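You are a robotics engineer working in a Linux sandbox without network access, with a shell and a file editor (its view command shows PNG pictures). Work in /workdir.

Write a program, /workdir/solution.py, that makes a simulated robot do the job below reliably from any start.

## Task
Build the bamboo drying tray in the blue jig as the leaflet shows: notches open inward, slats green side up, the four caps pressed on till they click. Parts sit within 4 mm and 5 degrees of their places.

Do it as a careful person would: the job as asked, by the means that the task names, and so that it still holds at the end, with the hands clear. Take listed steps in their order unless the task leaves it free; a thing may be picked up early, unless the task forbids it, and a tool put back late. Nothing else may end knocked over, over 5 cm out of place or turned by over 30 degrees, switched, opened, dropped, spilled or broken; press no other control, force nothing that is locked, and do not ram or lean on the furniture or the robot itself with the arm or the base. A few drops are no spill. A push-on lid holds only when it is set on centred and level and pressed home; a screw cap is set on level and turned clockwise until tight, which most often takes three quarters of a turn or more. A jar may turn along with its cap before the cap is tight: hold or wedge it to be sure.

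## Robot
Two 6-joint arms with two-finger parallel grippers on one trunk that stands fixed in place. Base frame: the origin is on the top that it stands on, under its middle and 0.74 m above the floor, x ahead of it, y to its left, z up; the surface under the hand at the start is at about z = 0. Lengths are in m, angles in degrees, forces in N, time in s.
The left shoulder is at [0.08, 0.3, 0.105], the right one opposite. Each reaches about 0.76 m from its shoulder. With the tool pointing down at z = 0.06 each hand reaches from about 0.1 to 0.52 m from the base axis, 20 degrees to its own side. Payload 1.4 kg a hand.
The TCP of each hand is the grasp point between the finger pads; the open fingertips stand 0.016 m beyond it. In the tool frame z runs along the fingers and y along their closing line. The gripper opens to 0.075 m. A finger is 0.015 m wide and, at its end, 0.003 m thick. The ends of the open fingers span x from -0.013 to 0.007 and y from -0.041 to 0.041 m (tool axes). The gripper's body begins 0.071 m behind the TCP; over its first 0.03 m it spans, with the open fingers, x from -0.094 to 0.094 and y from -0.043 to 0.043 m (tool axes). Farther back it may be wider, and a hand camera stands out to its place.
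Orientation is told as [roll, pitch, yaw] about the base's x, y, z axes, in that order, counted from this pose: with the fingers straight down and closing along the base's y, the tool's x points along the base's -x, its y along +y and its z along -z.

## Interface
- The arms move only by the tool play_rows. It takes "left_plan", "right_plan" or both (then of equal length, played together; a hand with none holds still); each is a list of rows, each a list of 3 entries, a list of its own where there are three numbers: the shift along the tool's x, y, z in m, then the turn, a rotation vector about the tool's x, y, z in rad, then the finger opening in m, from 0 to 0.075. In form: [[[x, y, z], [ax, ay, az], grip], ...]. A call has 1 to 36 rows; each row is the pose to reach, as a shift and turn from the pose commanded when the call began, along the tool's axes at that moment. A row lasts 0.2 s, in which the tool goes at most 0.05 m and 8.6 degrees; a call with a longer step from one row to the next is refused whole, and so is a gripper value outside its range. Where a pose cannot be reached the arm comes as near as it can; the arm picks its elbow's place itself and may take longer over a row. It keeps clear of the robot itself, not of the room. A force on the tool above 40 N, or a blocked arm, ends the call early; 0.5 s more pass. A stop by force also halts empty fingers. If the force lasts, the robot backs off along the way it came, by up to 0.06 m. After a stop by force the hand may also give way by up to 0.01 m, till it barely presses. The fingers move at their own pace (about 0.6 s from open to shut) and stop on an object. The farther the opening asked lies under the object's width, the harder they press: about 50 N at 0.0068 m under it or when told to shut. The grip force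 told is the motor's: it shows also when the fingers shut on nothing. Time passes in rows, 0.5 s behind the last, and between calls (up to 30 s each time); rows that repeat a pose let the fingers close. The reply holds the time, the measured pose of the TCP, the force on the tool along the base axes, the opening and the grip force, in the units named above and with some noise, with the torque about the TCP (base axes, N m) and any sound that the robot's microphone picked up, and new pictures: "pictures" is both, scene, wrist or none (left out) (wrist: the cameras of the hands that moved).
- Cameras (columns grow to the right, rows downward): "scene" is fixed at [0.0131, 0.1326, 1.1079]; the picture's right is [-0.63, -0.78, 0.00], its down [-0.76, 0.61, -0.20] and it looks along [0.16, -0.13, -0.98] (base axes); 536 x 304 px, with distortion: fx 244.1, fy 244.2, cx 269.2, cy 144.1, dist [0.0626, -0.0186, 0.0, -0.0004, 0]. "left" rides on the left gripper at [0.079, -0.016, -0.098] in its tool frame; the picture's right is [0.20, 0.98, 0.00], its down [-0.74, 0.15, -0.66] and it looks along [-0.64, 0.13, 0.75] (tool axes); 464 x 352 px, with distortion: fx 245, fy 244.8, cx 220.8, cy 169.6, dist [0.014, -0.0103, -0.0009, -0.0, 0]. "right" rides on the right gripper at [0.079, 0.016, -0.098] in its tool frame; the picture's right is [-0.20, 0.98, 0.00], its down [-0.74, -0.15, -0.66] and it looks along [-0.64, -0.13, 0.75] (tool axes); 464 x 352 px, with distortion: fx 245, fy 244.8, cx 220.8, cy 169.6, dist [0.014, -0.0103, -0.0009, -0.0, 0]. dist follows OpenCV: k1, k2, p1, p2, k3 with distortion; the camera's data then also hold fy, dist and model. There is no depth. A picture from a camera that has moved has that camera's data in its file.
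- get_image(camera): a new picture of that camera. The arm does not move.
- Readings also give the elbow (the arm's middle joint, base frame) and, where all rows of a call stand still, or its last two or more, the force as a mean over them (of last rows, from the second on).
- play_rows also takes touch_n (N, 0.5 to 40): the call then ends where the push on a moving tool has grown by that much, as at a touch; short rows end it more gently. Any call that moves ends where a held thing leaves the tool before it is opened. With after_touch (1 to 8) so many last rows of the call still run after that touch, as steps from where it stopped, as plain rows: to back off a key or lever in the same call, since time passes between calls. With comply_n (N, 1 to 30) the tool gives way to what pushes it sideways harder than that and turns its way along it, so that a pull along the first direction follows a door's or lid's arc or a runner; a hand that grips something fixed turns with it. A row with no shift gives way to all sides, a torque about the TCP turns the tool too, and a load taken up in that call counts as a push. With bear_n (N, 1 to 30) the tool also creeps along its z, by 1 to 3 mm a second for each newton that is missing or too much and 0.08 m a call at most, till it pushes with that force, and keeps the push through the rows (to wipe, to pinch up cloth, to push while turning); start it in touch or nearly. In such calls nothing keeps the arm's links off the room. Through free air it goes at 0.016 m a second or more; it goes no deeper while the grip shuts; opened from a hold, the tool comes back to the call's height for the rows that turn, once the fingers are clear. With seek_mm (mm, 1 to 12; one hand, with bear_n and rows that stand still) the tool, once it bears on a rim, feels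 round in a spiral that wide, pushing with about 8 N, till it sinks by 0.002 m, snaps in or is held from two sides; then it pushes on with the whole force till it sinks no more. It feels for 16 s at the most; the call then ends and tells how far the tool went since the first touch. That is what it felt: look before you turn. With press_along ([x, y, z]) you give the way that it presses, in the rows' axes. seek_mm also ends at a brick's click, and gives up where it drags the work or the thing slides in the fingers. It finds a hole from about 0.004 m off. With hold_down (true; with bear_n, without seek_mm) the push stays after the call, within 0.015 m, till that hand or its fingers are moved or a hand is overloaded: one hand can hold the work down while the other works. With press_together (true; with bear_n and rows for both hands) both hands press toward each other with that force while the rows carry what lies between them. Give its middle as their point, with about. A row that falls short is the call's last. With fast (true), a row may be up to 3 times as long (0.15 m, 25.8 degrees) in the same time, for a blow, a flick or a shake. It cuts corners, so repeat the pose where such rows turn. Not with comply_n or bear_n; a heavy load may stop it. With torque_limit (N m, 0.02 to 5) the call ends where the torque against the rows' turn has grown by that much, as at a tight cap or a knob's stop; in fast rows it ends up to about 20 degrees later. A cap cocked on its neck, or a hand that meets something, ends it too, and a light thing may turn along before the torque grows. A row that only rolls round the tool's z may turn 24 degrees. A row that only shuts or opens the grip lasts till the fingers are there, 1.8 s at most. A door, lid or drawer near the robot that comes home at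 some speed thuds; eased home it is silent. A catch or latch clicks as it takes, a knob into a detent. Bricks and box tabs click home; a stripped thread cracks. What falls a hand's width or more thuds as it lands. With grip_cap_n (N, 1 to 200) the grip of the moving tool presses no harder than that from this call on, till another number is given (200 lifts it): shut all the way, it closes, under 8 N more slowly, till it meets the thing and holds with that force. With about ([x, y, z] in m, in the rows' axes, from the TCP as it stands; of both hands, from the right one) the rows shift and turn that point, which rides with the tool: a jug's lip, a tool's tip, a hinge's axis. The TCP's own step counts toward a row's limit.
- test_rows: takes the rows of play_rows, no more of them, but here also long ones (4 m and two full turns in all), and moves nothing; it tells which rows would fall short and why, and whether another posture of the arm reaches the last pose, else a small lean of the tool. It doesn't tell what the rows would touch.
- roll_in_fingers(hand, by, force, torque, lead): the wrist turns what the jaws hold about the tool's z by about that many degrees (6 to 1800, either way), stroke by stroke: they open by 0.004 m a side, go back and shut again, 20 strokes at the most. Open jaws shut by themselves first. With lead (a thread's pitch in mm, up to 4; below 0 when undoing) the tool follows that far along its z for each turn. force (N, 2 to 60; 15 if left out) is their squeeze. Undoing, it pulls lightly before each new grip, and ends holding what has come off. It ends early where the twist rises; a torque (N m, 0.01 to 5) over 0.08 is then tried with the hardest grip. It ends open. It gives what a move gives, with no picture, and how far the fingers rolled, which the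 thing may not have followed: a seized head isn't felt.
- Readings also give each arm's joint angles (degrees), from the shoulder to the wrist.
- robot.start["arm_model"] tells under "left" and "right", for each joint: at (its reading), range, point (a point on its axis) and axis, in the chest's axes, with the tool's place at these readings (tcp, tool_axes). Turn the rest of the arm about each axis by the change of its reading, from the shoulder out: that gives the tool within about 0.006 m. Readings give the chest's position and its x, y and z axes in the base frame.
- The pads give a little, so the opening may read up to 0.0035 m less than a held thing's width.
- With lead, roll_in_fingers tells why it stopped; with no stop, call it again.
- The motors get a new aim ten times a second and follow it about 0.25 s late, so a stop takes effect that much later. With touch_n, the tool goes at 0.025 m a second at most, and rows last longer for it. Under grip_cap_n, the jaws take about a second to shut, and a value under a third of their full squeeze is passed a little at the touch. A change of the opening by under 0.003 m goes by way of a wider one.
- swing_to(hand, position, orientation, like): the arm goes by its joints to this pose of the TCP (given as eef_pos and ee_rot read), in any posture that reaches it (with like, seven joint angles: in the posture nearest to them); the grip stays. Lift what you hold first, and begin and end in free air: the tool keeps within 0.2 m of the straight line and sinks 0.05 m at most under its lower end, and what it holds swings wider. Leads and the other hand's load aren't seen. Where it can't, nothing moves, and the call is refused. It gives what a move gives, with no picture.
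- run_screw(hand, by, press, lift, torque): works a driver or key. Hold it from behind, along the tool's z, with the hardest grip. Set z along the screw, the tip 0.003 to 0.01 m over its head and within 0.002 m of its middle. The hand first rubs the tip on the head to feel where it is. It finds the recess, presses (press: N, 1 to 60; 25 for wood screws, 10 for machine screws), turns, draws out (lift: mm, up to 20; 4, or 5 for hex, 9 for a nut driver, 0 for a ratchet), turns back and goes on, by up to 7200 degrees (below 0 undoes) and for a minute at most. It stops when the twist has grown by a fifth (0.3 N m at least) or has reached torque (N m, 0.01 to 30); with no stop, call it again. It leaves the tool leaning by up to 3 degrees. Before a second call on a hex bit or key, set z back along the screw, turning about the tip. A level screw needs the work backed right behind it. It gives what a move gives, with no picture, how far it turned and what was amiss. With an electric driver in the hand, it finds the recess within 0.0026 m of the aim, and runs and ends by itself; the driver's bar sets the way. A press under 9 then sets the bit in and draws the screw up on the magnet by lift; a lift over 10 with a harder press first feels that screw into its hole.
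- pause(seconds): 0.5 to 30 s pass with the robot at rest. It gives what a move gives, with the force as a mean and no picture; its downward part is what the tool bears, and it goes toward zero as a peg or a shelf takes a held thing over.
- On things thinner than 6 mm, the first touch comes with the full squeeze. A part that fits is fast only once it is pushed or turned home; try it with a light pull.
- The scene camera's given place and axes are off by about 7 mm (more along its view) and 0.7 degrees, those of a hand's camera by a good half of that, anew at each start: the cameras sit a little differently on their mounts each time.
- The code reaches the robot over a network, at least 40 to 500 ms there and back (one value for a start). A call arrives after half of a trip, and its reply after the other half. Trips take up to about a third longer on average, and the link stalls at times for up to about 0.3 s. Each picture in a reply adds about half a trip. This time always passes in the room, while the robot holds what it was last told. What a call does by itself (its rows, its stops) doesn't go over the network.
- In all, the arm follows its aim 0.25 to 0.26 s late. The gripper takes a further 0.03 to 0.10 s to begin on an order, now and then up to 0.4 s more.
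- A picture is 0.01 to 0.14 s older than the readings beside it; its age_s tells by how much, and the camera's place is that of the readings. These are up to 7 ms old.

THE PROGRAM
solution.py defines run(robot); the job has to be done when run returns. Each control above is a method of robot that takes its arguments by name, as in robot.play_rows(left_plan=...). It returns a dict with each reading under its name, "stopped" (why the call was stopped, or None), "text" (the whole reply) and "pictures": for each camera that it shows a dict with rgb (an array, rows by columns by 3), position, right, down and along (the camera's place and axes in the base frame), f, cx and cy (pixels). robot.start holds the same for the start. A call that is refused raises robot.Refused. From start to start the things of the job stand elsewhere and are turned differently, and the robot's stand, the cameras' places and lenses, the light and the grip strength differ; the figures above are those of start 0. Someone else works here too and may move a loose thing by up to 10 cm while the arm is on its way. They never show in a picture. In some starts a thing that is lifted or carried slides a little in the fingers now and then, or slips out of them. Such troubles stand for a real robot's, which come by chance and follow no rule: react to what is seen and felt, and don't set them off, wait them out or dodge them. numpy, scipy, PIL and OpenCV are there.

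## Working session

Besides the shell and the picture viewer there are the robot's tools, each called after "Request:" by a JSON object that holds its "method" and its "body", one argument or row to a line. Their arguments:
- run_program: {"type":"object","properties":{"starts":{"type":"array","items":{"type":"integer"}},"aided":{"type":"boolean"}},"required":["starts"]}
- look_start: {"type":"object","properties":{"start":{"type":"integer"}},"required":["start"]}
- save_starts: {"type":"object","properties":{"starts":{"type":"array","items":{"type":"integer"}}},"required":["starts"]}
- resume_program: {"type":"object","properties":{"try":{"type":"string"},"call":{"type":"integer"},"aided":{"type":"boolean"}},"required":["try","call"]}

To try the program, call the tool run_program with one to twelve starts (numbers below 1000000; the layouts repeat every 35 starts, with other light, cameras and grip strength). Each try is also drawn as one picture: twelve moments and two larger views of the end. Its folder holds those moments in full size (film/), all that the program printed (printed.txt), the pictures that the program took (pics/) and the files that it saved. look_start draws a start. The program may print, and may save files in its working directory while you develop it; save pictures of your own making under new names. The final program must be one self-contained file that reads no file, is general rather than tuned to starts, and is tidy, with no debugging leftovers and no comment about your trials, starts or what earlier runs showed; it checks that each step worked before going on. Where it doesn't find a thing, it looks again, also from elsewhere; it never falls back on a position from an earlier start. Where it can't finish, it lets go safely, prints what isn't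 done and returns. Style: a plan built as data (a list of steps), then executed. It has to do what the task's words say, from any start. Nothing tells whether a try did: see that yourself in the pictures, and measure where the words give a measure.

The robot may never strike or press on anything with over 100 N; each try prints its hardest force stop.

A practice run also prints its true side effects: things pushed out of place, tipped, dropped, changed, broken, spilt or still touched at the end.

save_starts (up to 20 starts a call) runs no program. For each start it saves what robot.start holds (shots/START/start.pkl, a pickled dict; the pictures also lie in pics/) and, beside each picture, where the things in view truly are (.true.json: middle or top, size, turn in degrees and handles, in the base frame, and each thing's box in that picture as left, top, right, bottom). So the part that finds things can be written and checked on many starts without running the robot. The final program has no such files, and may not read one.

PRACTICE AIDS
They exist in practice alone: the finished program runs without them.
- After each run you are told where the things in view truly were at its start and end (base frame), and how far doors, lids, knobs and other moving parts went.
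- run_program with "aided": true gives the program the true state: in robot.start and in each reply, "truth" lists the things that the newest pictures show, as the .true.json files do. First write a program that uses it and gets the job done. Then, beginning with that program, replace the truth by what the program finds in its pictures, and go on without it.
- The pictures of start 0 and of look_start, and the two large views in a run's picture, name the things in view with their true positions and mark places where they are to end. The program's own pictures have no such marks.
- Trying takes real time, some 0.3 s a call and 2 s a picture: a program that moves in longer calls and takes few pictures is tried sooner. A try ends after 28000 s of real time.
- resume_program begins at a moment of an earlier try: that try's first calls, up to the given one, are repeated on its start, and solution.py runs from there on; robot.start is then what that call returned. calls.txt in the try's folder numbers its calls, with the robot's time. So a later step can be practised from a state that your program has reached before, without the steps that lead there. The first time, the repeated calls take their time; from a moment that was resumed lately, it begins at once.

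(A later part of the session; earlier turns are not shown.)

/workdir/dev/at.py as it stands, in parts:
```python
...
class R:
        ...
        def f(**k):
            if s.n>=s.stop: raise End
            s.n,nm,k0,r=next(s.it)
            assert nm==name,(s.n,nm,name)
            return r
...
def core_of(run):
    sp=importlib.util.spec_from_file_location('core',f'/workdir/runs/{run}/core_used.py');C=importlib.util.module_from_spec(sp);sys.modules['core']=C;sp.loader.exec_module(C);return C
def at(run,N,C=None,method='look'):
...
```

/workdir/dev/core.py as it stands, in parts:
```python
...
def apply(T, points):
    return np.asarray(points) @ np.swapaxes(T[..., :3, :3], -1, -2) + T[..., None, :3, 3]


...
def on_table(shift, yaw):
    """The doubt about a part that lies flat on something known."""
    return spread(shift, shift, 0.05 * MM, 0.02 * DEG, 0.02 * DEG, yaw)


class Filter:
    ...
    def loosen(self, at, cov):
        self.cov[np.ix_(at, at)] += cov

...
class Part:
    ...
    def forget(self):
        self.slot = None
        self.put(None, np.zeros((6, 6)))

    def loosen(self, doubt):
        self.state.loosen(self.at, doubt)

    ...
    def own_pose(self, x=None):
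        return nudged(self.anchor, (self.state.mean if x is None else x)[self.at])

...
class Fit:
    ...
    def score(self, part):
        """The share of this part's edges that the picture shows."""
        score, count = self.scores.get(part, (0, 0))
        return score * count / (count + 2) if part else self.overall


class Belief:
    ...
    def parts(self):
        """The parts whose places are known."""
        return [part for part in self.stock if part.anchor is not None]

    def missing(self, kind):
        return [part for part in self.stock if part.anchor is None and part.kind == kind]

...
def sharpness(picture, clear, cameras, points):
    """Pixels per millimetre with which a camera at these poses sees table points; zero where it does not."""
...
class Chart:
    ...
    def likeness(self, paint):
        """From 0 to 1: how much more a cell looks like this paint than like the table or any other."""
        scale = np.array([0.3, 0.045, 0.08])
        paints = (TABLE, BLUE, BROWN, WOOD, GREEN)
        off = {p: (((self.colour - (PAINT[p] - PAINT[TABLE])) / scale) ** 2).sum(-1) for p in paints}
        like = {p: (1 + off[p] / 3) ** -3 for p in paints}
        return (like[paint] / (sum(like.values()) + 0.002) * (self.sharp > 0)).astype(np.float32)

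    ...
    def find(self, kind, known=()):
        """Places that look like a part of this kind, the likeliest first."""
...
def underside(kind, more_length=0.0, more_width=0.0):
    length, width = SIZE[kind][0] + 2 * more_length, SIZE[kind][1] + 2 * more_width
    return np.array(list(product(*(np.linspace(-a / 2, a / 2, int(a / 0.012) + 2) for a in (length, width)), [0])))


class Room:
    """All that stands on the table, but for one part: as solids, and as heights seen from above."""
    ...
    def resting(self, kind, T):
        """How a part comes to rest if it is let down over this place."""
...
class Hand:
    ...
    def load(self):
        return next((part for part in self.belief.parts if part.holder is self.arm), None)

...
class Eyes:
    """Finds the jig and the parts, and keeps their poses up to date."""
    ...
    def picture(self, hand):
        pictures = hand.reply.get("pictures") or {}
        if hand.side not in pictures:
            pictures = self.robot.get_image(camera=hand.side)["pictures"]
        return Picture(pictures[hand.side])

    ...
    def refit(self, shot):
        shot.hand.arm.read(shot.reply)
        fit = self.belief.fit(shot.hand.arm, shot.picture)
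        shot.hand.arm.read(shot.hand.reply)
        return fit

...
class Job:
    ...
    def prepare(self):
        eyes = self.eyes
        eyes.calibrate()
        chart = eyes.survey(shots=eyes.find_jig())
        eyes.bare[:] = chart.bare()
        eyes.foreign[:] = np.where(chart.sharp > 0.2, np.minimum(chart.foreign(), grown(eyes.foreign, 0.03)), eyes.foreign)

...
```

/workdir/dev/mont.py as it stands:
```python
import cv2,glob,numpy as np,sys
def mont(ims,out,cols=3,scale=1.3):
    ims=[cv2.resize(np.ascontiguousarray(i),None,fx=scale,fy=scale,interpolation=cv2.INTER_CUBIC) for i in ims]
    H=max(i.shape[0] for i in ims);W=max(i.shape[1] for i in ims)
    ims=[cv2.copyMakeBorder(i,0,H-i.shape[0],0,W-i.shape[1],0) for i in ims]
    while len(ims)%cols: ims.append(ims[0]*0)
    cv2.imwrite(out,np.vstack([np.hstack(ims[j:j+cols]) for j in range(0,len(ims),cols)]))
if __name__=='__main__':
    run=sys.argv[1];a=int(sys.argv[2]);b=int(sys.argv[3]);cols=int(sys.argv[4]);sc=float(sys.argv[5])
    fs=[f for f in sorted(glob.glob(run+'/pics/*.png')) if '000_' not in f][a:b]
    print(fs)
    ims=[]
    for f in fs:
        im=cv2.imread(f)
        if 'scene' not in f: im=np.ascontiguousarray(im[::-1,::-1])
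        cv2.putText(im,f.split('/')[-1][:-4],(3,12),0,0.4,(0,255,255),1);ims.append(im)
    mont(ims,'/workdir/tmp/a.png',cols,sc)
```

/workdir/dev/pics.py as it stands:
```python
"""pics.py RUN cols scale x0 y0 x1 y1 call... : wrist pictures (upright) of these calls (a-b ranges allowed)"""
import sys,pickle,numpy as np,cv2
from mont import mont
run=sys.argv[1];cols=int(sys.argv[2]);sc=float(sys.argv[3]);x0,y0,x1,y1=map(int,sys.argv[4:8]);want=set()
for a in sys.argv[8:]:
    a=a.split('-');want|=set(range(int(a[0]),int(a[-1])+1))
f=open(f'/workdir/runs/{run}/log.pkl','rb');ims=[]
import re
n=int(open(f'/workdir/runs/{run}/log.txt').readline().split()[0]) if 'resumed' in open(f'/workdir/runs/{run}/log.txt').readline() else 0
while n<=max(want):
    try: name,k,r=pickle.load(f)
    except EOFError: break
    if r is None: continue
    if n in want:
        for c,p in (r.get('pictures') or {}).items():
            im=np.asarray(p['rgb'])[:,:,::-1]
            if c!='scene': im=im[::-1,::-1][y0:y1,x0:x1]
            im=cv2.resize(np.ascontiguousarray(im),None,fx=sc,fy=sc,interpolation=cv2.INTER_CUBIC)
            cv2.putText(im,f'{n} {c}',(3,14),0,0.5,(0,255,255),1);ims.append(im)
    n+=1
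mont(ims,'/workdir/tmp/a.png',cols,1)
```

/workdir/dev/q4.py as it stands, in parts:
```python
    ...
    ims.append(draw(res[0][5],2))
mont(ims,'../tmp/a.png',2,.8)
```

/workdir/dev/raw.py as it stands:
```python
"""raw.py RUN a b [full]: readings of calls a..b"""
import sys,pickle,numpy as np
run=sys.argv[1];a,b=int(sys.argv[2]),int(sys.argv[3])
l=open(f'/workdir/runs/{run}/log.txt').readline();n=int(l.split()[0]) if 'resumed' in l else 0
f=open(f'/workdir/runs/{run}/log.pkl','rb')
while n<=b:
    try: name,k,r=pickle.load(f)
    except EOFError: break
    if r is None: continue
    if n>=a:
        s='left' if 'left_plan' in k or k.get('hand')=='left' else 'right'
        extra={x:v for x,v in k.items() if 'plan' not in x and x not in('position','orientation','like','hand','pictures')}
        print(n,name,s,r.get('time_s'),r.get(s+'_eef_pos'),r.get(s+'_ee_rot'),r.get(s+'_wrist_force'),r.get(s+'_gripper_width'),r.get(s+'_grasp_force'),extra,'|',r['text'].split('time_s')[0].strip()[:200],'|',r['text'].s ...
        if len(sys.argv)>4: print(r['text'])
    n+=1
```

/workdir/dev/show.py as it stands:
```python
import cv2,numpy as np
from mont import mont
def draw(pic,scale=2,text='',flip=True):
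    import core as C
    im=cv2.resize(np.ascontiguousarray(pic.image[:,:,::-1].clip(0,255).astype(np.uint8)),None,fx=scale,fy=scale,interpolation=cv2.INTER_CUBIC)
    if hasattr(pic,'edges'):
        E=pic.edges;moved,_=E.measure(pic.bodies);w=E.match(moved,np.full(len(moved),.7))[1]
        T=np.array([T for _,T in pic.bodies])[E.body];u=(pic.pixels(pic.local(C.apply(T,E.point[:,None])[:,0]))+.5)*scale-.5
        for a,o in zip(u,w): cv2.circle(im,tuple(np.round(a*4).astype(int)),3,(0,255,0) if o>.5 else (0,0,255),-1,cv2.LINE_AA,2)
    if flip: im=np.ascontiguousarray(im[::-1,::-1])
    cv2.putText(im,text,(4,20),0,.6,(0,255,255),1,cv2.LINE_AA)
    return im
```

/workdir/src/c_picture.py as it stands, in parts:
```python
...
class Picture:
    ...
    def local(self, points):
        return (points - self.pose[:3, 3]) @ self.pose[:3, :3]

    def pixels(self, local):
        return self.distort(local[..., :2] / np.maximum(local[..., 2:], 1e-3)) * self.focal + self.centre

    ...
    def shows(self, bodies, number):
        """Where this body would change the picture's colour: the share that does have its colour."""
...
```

```bash
cd /workdir; for s in 2 20 11 7; do echo == $s; awk '$1<=32' runs/012_start$s/log.txt | grep "trial cap" | cut -c17-80 | tr '\n' ' ' | sed 's/|  *trial cap/;/g'; echo; done; cat runs/012_start7/printed.txt | tail -5; ls shots | wc -l
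```

```text
== 2
7; 0.65 [ 0.259 -0.27   0.   ] True True 7; 0.63 [ 0.24  -0.082  0.   ] True True 7; 0.33 [ 0.175 -0.211  0.   ] True True 7; 0.18 [ 0.188 -0.104  0.   ] True True 7; 0.0 [0.47  0.788 0.   ] True True 7; 0.0 [0.442 0.722 0.   ] True True 7; 0.0 [0.464 0.61  0.   ] True True 7; 0.0 [0.466 0.67  0.   ] True True 
== 20
0; 0.8 [ 0.232 -0.055  0.   ] True True 0; 0.79 [0.147 0.197 0.   ] True True 0; 0.76 [ 0.195 -0.135  0.   ] True True 0; 0.76 [ 0.173 -0.088  0.   ] True True 0; 0.61 [0.386 0.534 0.   ] True False 0; 0.38 [0.402 0.546 0.   ] True False 0; 0.13 [0.24  0.154 0.   ] True False 0; 0.0 [0.478 0.726 0.   ] True False 
== 11
7; 0.77 [0.206 0.18  0.   ] True True 7; 0.76 [ 0.156 -0.137  0.   ] True True 7; 0.76 [0.27  0.085 0.   ] True True 7; 0.63 [0.394 0.575 0.   ] True True 7; 0.14 [0.026 0.57  0.   ] True False 7; 0.13 [-0.18   0.172  0.   ] True False 7; 0.1 [ 0.174 -0.038  0.   ] True False 7; 0.05 [0.236 0.104 0.   ] True False 
== 7
0; 0.74 [ 0.258 -0.156  0.   ] True True 0; 0.72 [ 0.18  -0.122  0.   ] True True 0; 0.7 [ 0.158 -0.177  0.   ] True True 0; 0.64 [0.402 0.598 0.   ] True True 0; 0.6 [ 0.249 -0.112  0.   ] True False 0; 0.55 [0.489 0.64  0.   ] True False 0; 0.55 [0.379 0.577 0.   ] True False 0; 0.02 [0.178 0.112 0.   ] True False 
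Not done: the cap at x = +0.072, y = +0.132 of the jig
END calls 753 sim 3223.4 real 4969 cpu 407
35
```

```bash
cd /workdir/dev; cat > q5.py <<'E'
from at import *
from show import *
ims=[]
for run,Ns in (('012_start20',(523,527,529,530)),('012_start7',(426,429,431,432))):
  C=core_of(run)
  for N in Ns:
    C,job,((hand,part,doubts),_)=at(run,N,C)
    if N in (429,): T7=part.own_pose()
    if N in (431,432): part.put(T7,C.IN_HAND,hand.arm)
    part.loosen(doubts[0])
    p=job.eyes.picture(hand);f=job.belief.fit(hand.arm,p)
    c=p.pixels(p.local(C.apply(part.pose,[[0,0,.008]])))[0];c=(p.size-1-c).astype(int)
    a=draw(job.eyes.picture(hand),6);b=draw(p,6)
    for im in (a,b): ims.append(np.ascontiguousarray(im[(c[1]-32)*6:(c[1]+36)*6,(c[0]-30)*6:(c[0]+30)*6]))
    cv2.putText(ims[-1],f'{N} {f.score(part):.2f}',(4,20),0,.6,(0,255,255),1)
mont(ims,'../tmp/a.png',4,1)
E
python3 q5.py
```

```text
(no output)
```

View /workdir/tmp/a.png

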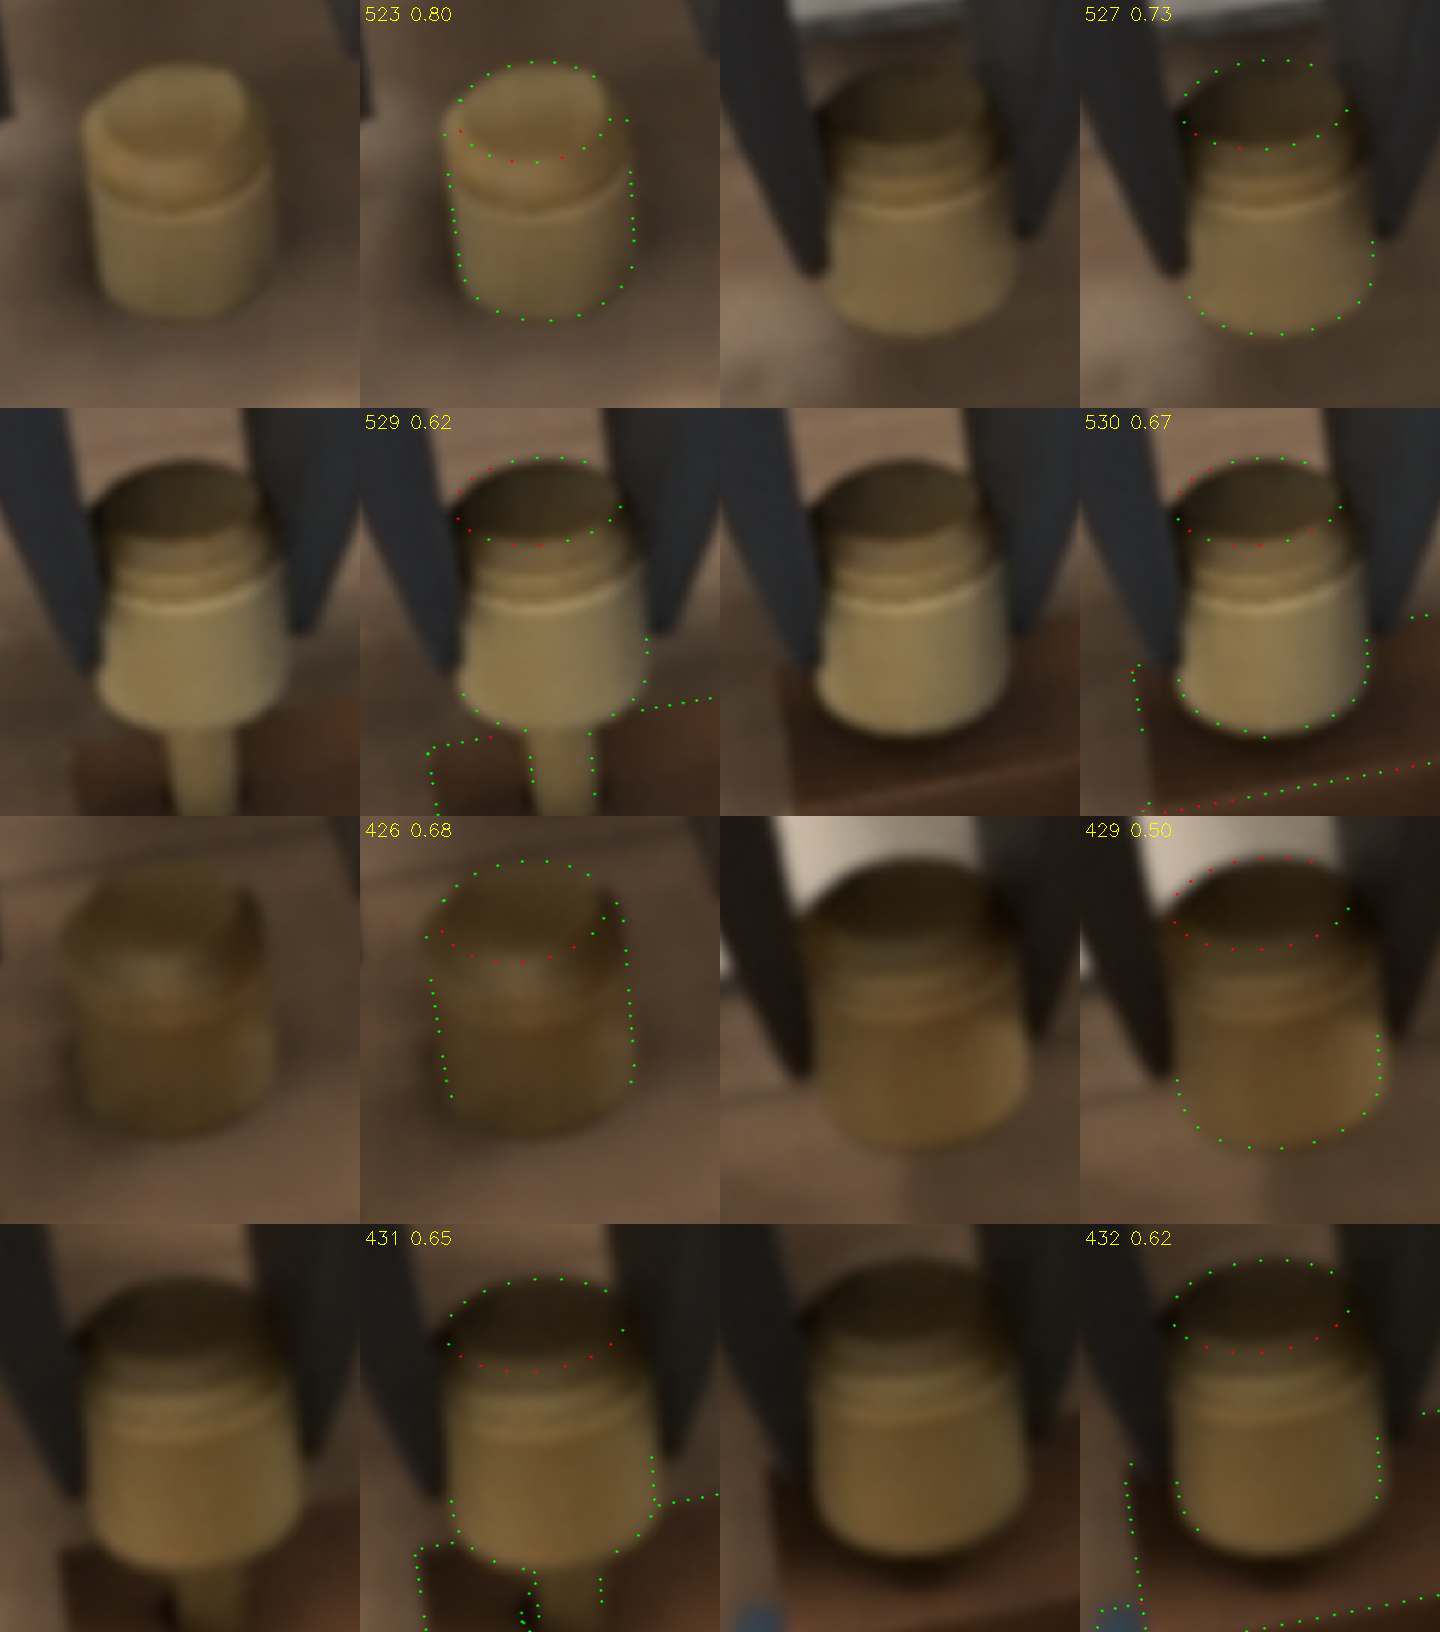

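```bash
cd /workdir/dev; cat > q6.py <<'E'
from at import *
import sys
run=sys.argv[1]
C=core_of(run);C.log=lambda *a:None
got=[];oi=C.Eyes.identify
def ident(self,charts,shots,kinds,hints):
    if kinds==['cap']:
        got.append((charts,shots));raise End
    return oi(self,charts,shots,kinds,hints)
C.Eyes.identify=ident
r=R(run,0,999);job=C.Job(r)
try: job.prepare()
except End: pass
class P(pickle.Pickler):
    def persistent_id(s,o): return 'R' if o is r else None
P(open(f'../tmp/sv_{run}.pkl','wb')).dump((job,got[0]))
E
(python3 q6.py 012_start2 & python3 q6.py 012_start11; wait); cat > q7.py <<'E'
from at import *
from show import *
run=sys.argv[1];C=core_of(run)
class U(pickle.Unpickler):
    def persistent_load(s,i): return None
job,(charts,shots)=U(open(f'../tmp/sv_{run}.pkl','rb')).load();ch=charts[0];eyes=job.eyes
col=ch.colour+C.PAINT[0];M=np.linalg.inv(np.array([[0.3, 0.5, 0.2], [1, -1, 0], [0.5, 0.5, -1]]))
rgb=(np.exp(col@M.T)-6).clip(0,255).astype(np.uint8)[::-1,::-1,::-1]
lk=(ch.likeness(C.WOOD)*255).astype(np.uint8)[::-1,::-1]
cv2.imwrite('../tmp/b.png',np.vstack([cv2.resize(np.ascontiguousarray(a),None,fx=1.6,fy=1.6) for a in (rgb[:400],np.dstack([lk]*3)[:400])]))
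ims=[];part=job.belief.missing('cap')[0];room=C.Room(job.belief,eyes.foreign)
for sc,T in ch.find('cap',job.belief.parts)[:6]:
    T=room.resting('cap',T);points=C.apply(T,C.underside('cap'))
    worth=[np.sqrt(C.sharpness(s.picture,s.clear,s.picture.pose,points)[0]).sum() for s in shots]
    for i in np.argsort(worth)[::-1][:3]:
        part.put(T,C.on_table(6e-3,0));fit=eyes.refit(shots[i]);p=shots[i].picture;s,n=fit.scores.get(part,(0,0))
        sh=p.shows(p.bodies,job.belief.parts.index(part)) if n else 0
        c=p.pixels(p.local(C.apply(T,[[0,0,.008]])))[0];c=(p.size-1-c).astype(int).clip(20,p.size-20)
        im=np.ascontiguousarray(draw(p,6)[(c[1]-20)*6:(c[1]+20)*6,(c[0]-20)*6:(c[0]+20)*6]);cv2.putText(im,f'{sc:.2f} {s:.2f} n{n} sh{sh:.2f}',(2,14),0,.5,(0,255,255),1);ims.append(im)
    part.forget()
mont(ims,'../tmp/a.png',6,1)
E
python3 q7.py 012_start2
```

```text
(no output)
```

View /workdir/tmp/a.png

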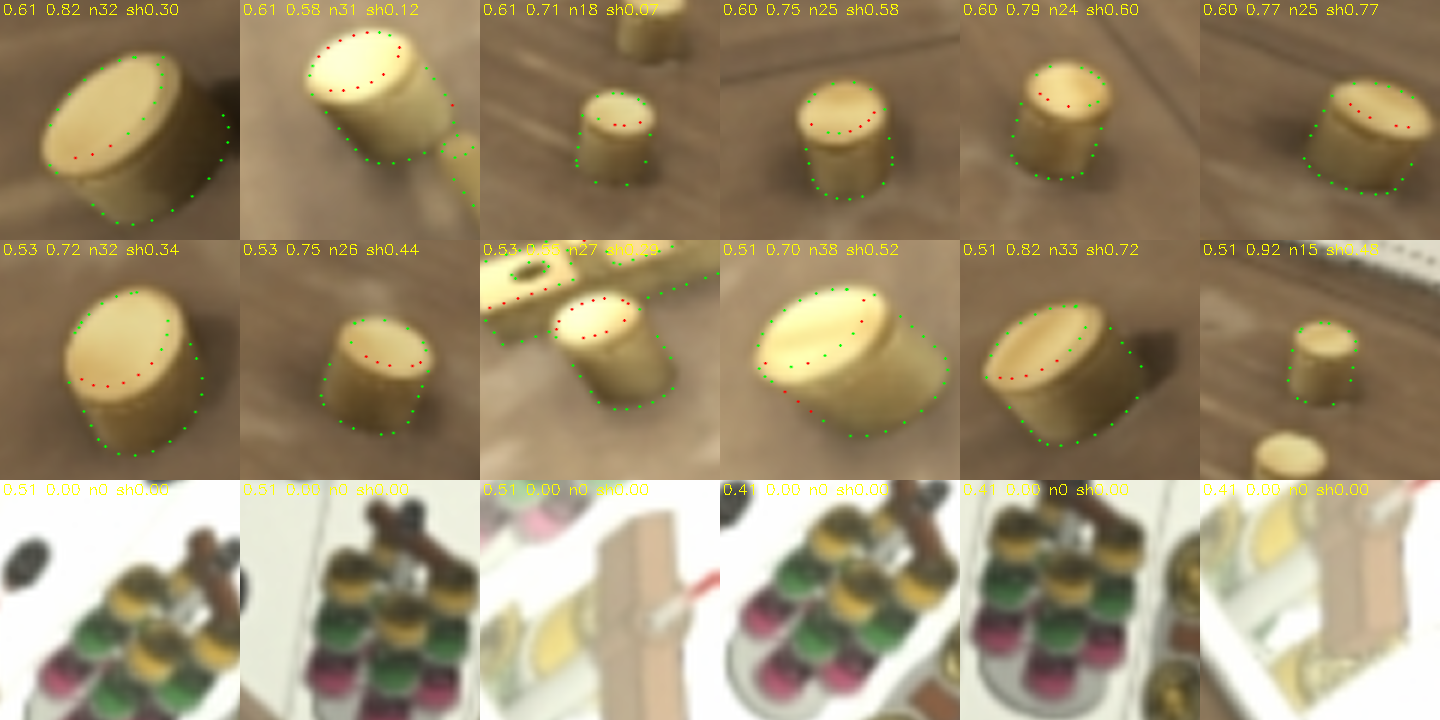

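View /workdir/tmp/b.png

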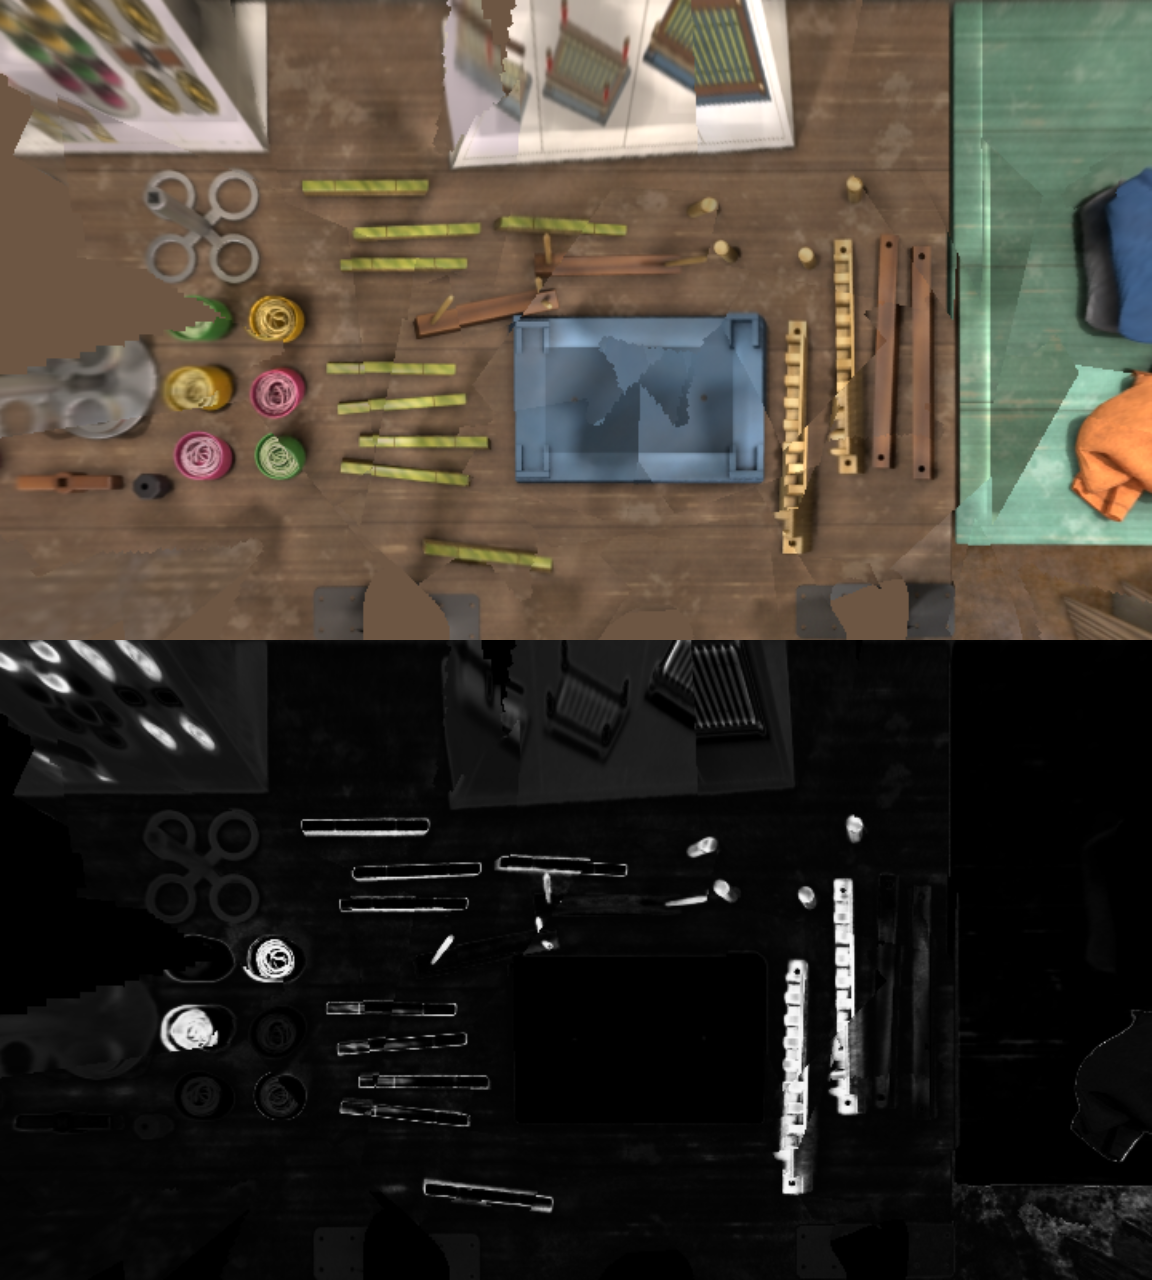

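```bash
cd /workdir && cp -r src tmp/src_v2
cat dev/fake.py dev/make.py dev/t4.py
```

```text
"""kinematic stand-in with flat rendering: only for catching coding errors. usage: fake.py layout [event ...]"""
from replay import *
import time,pickle,copy
import core
from core import *
from t4 import layout
RGB=np.linalg.inv(np.array([[0.3,0.5,0.2],[1,-1,0],[0.5,0.5,-1]]).T)
class Fake:
    class Refused(Exception): pass
    def __init__(s,i,events={}):
        s.start=pickle.load(open(f'../shots/{i}/start.pkl','rb'));s.W,tb,_,_=layout(i);s.n=0;s.np=0;s.t=0;s.events=events;s.picks=0
        s.things=[['jig',np.eye(4),None]]+[[k,T,None] for k,T in tb]
        while sum(t[0]=='cap' for t in s.things)<4: s.things.append(['cap',flat(-.135,-.05*len(s.things)+.9,0),None])
        s.T={h:tool_reading(s.start,h) for h in SHOULDER};s.w={h:.075 for h in SHOULDER}
        s.mount={h:inverse(s.T[h])@Picture(s.start['pictures'][h]).pose for h in SHOULDER};s.rng=np.random.default_rng(0);s.rays={}
        s.start=dict(s.start);s.start['pictures']=dict(s.start['pictures'],**{h:s.render(h) for h in SHOULDER})
    def world(s,t): return s.W@s.T[t[2]]@t[1] if t[2] else t[1]
    def render(s,h):
        s.np+=1;d=dict(s.start['pictures'][h]);C=s.T[h]@s.mount[h];d.update(position=C[:3,3],right=C[:3,0],down=C[:3,1],along=C[:3,2])
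        p=Picture(d);p.pose=s.W@C;tool=s.W@s.T[h];w,H=p.size
        if h not in s.rays: s.rays[h]=p.rays(np.mgrid[0:H,0:w][::-1].reshape(2,-1).T*1.)
        bodies=[(SHAPES[t[0]],s.world(t)) for t in s.things]+[*zip(FINGERS[h],[tool@pose((0,k*s.w[h]/2,0)) for k in(1,-1)]),(PALM,tool)]
        near,paint,facing,_=p.cast(bodies,s.rays[h]);c=PAINT[paint]-(0.72*(1-np.abs(facing))*(paint<HOLE))[:,None]*[1,0,0]
        d['rgb']=(cv2.GaussianBlur((np.exp(c@RGB)-6).reshape(H,w,3),(0,0),.7)+s.rng.normal(0,1.5,(H,w,3))).clip(0,255).astype(np.uint8);return d
    def get_image(s,camera): return {'pictures':{camera:s.start['pictures']['scene'] if camera=='scene' else s.render(camera)}}
    def swing_to(s,hand,**k): return s.play_rows(**{hand+'_plan':[[[0,0,0],[0,0,0],s.g]]})
    def rest(s,t):
        T=s.world(t);t[2]=None;z=T[2,3];lv=np.array([0,.012]+[LEVEL[t[0]]]);t[1]=levelled(T,lv[np.abs(lv-z).argmin()])
    def play_rows(s,pictures=None,left_plan=None,right_plan=None,**k):
        s.n+=1;h='left' if left_plan else 'right';rows=left_plan or right_plan;assert len(rows)<=36;T0=last=s.T[h];text='';stopped=None;s.t+=.2*len(rows)+.8
        held=[t for t in s.things if t[2]==h]
        for sh,ro,g in rows:
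            T=T0@pose(sh,turn(ro));d=step_to(last,T);assert np.linalg.norm(d[:3])<.05 and np.linalg.norm(d[3:])<8.6*DEG and 0<=g<=.075,d;last=T
            q,bent=joints_for(h,T)
            if bent<0 or (q<LIMITS[:,0]-DEG).any() or (q>LIMITS[:,1]+DEG).any(): print('!! out of reach',np.degrees(q))
            if body_gap(h,q,T)<-.005: print('!! body',body_gap(h,q,T))
        s.T[h]=T;tool=s.W@T;s.g=g
        if held and g>s.w[h]: s.rest(held[0]);held=[]
        if held and held[0][0]=='cap' and s.world(held[0])[2,3]<(.06 if 'bear_n' in k else .052) and np.abs(np.abs(tool[:2,3])-[PIN_X,PIN_Y]).max()<.02: text='click'
        if not held and g<s.w[h]:
            for t in s.things[1:]:
                p=apply(inverse(t[1])@tool,[PAD+[0,0,.004]])[0];L,Wd,H=SIZE[t[0]]
                if not t[2] and abs(p[0])<L/2 and abs(p[1])<s.w[h]/2 and 0<p[2]<H+.001 and g<Wd<s.w[h]: t[1]=clamped(inverse(tool)@t[1],t[0]=='cap');t[2]=h;held=[t];s.picks+=1;s.since=s.n;break
        for key in list(s.events):
            if s.events[key](s,h,held): del s.events[key];held=[t for t in s.things if t[2]==h];stopped='lost' if key.startswith('drop') else None
        s.w[h]=SIZE[held[0][0]][1]-.001 if held else g
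        r={'stopped':stopped,'text':text,'pictures':{h:s.render(h)} if pictures and not stopped else {}}
        for h in SHOULDER: r.update({h+'_eef_pos':s.T[h][:3,3],h+'_ee_rot':Rotation.from_matrix(s.T[h][:3,:3]@TOOL_DOWN).as_euler('xyz',degrees=True),h+'_gripper_width':s.w[h],h+'_wrist_force':[0,0,0],h+'_joint angles':[0]*7})
        return r
if __name__=='__main__':
    f=Fake(int(sys.argv[1]));t=time.time();core.run(f);print('calls',f.n,'pics',f.np,'simtime',f.t,'cpu',time.time()-t)
import glob,sys
s=''.join(open(f).read() for f in sorted(glob.glob('/workdir/src/*.py'))).rstrip()+'\n'
open('/workdir/dev/core.py','w').write(s)
if len(sys.argv)>1 and sys.argv[1]=='final': open('/workdir/solution.py','w').write(s)
"""planner on true layouts"""
from replay import *
import time,pickle,json
from core import *
from shapes import truth_bodies
from t2 import cimg,mark
from show import *
class R: pass
def layout(i):
    fn=f'/workdir/tmp/lay{i}.pkl'
    if os.path.exists(fn): return pickle.load(open(fn,'rb'))
    st=pickle.load(open(f'../shots/{i}/start.pkl','rb'));r=R();r.start=st;r.get_image=lambda camera:st
    e=Eyes(r);T=squared(e.scene_chart().find('jig')[0][1]);T=pose(T[:3,3])
    for a in e.belief.arms.values(): a.anchor=inverse(T)@a.anchor
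    ch=e.scene_chart();W=e.belief.arms['right'].base_pose()
    tb=[(k,W@T) for k,T in truth_bodies(json.load(open(f'../shots/{i}/pics/000_scene.true.json'))['things'])]
    for k,T in tb:
        if e.belief.missing(k): e.belief.missing(k)[0].put(T,on_table(0,0))
    fo=ch.foreign()
    for s,T in ch.find('cap',e.belief.parts):
        if len([1 for k,_ in tb if k=='cap'])<4 and abs(T[1,3])<.36 and -.2<T[0,3]<.33 and fo[cells_of(T[:3,3])]==0 and Room(e.belief,fo).clearance(T[None],np.array([[0,0,.005]]),.03)[0]>.02: tb.append(('cap',T))
    pickle.dump((W,tb,ch.bare()|(ch.sharp==0),fo),open(fn,'wb'));return layout(i)
SL={'batten':[flat(0,y,0,.012) for y in(-PIN_Y,PIN_Y)],'rail':[flat(x,0,np.sign(x)*np.pi/2,.026) for x in(-PIN_X,PIN_X)],'slat':[flat(0,k*PITCH,0,.036) for k in range(-4,5)],
 'strip':[flat(x,0,np.pi/2,.046) for x in(-PIN_X,PIN_X)],'cap':[flat(x,y,0,.056) for x in(-PIN_X,PIN_X) for y in(-PIN_Y,PIN_Y)]}
if __name__=='__main__':
  for i in map(int,sys.argv[1:]):
    W,tb,bare,fo=layout(i);st=pickle.load(open(f'../shots/{i}/start.pkl','rb'));B=Belief(st,W);bare=bare.astype(np.uint8);t=time.time()
    for k,T in tb:
        if B.missing(k): B.missing(k)[0].put(T,on_table(0,0));cover(bare,apply(T,box_corners(k,.012)),1)
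    out=[]
    for k,slots in SL.items():
        for j,G in enumerate(slots):
          for n in range(4):
            ps=[p for p in B.parts if p.kind==k and p.slot is None]
            if not ps: break
            pl=sorted([Planner(B,fo,bare,p) for p in ps],key=lambda p:p.start.min())[:2]
            m=min((p.move_to(G@likes(k)) for p in pl),key=lambda m:m.cost)
            tilt=np.degrees(np.arccos(-m.tool[2,2]))
            if m.cost>3 or not m.final: out.append("%s%d:%s%.1f(%.1f) t%d%s o%d%s"%(k[:2],j,m.side[0],m.cost,[p for p in pl if p.part is m.part][0].start.min(),tilt,' sw%d'%np.degrees(m.swing) if m.swing else '',(m.opening-SIZE[k][1])*1000,'' if m.final else ' R'))
            if m.cost>=NEVER: m.final=True;m.target=G
            m.part.put(m.target,on_table(0,0))
            if m.final: m.part.slot=j;break
    print(i,W[:2,3].round(2),'%ds'%(time.time()-t),' | '.join(out),flush=True)
```

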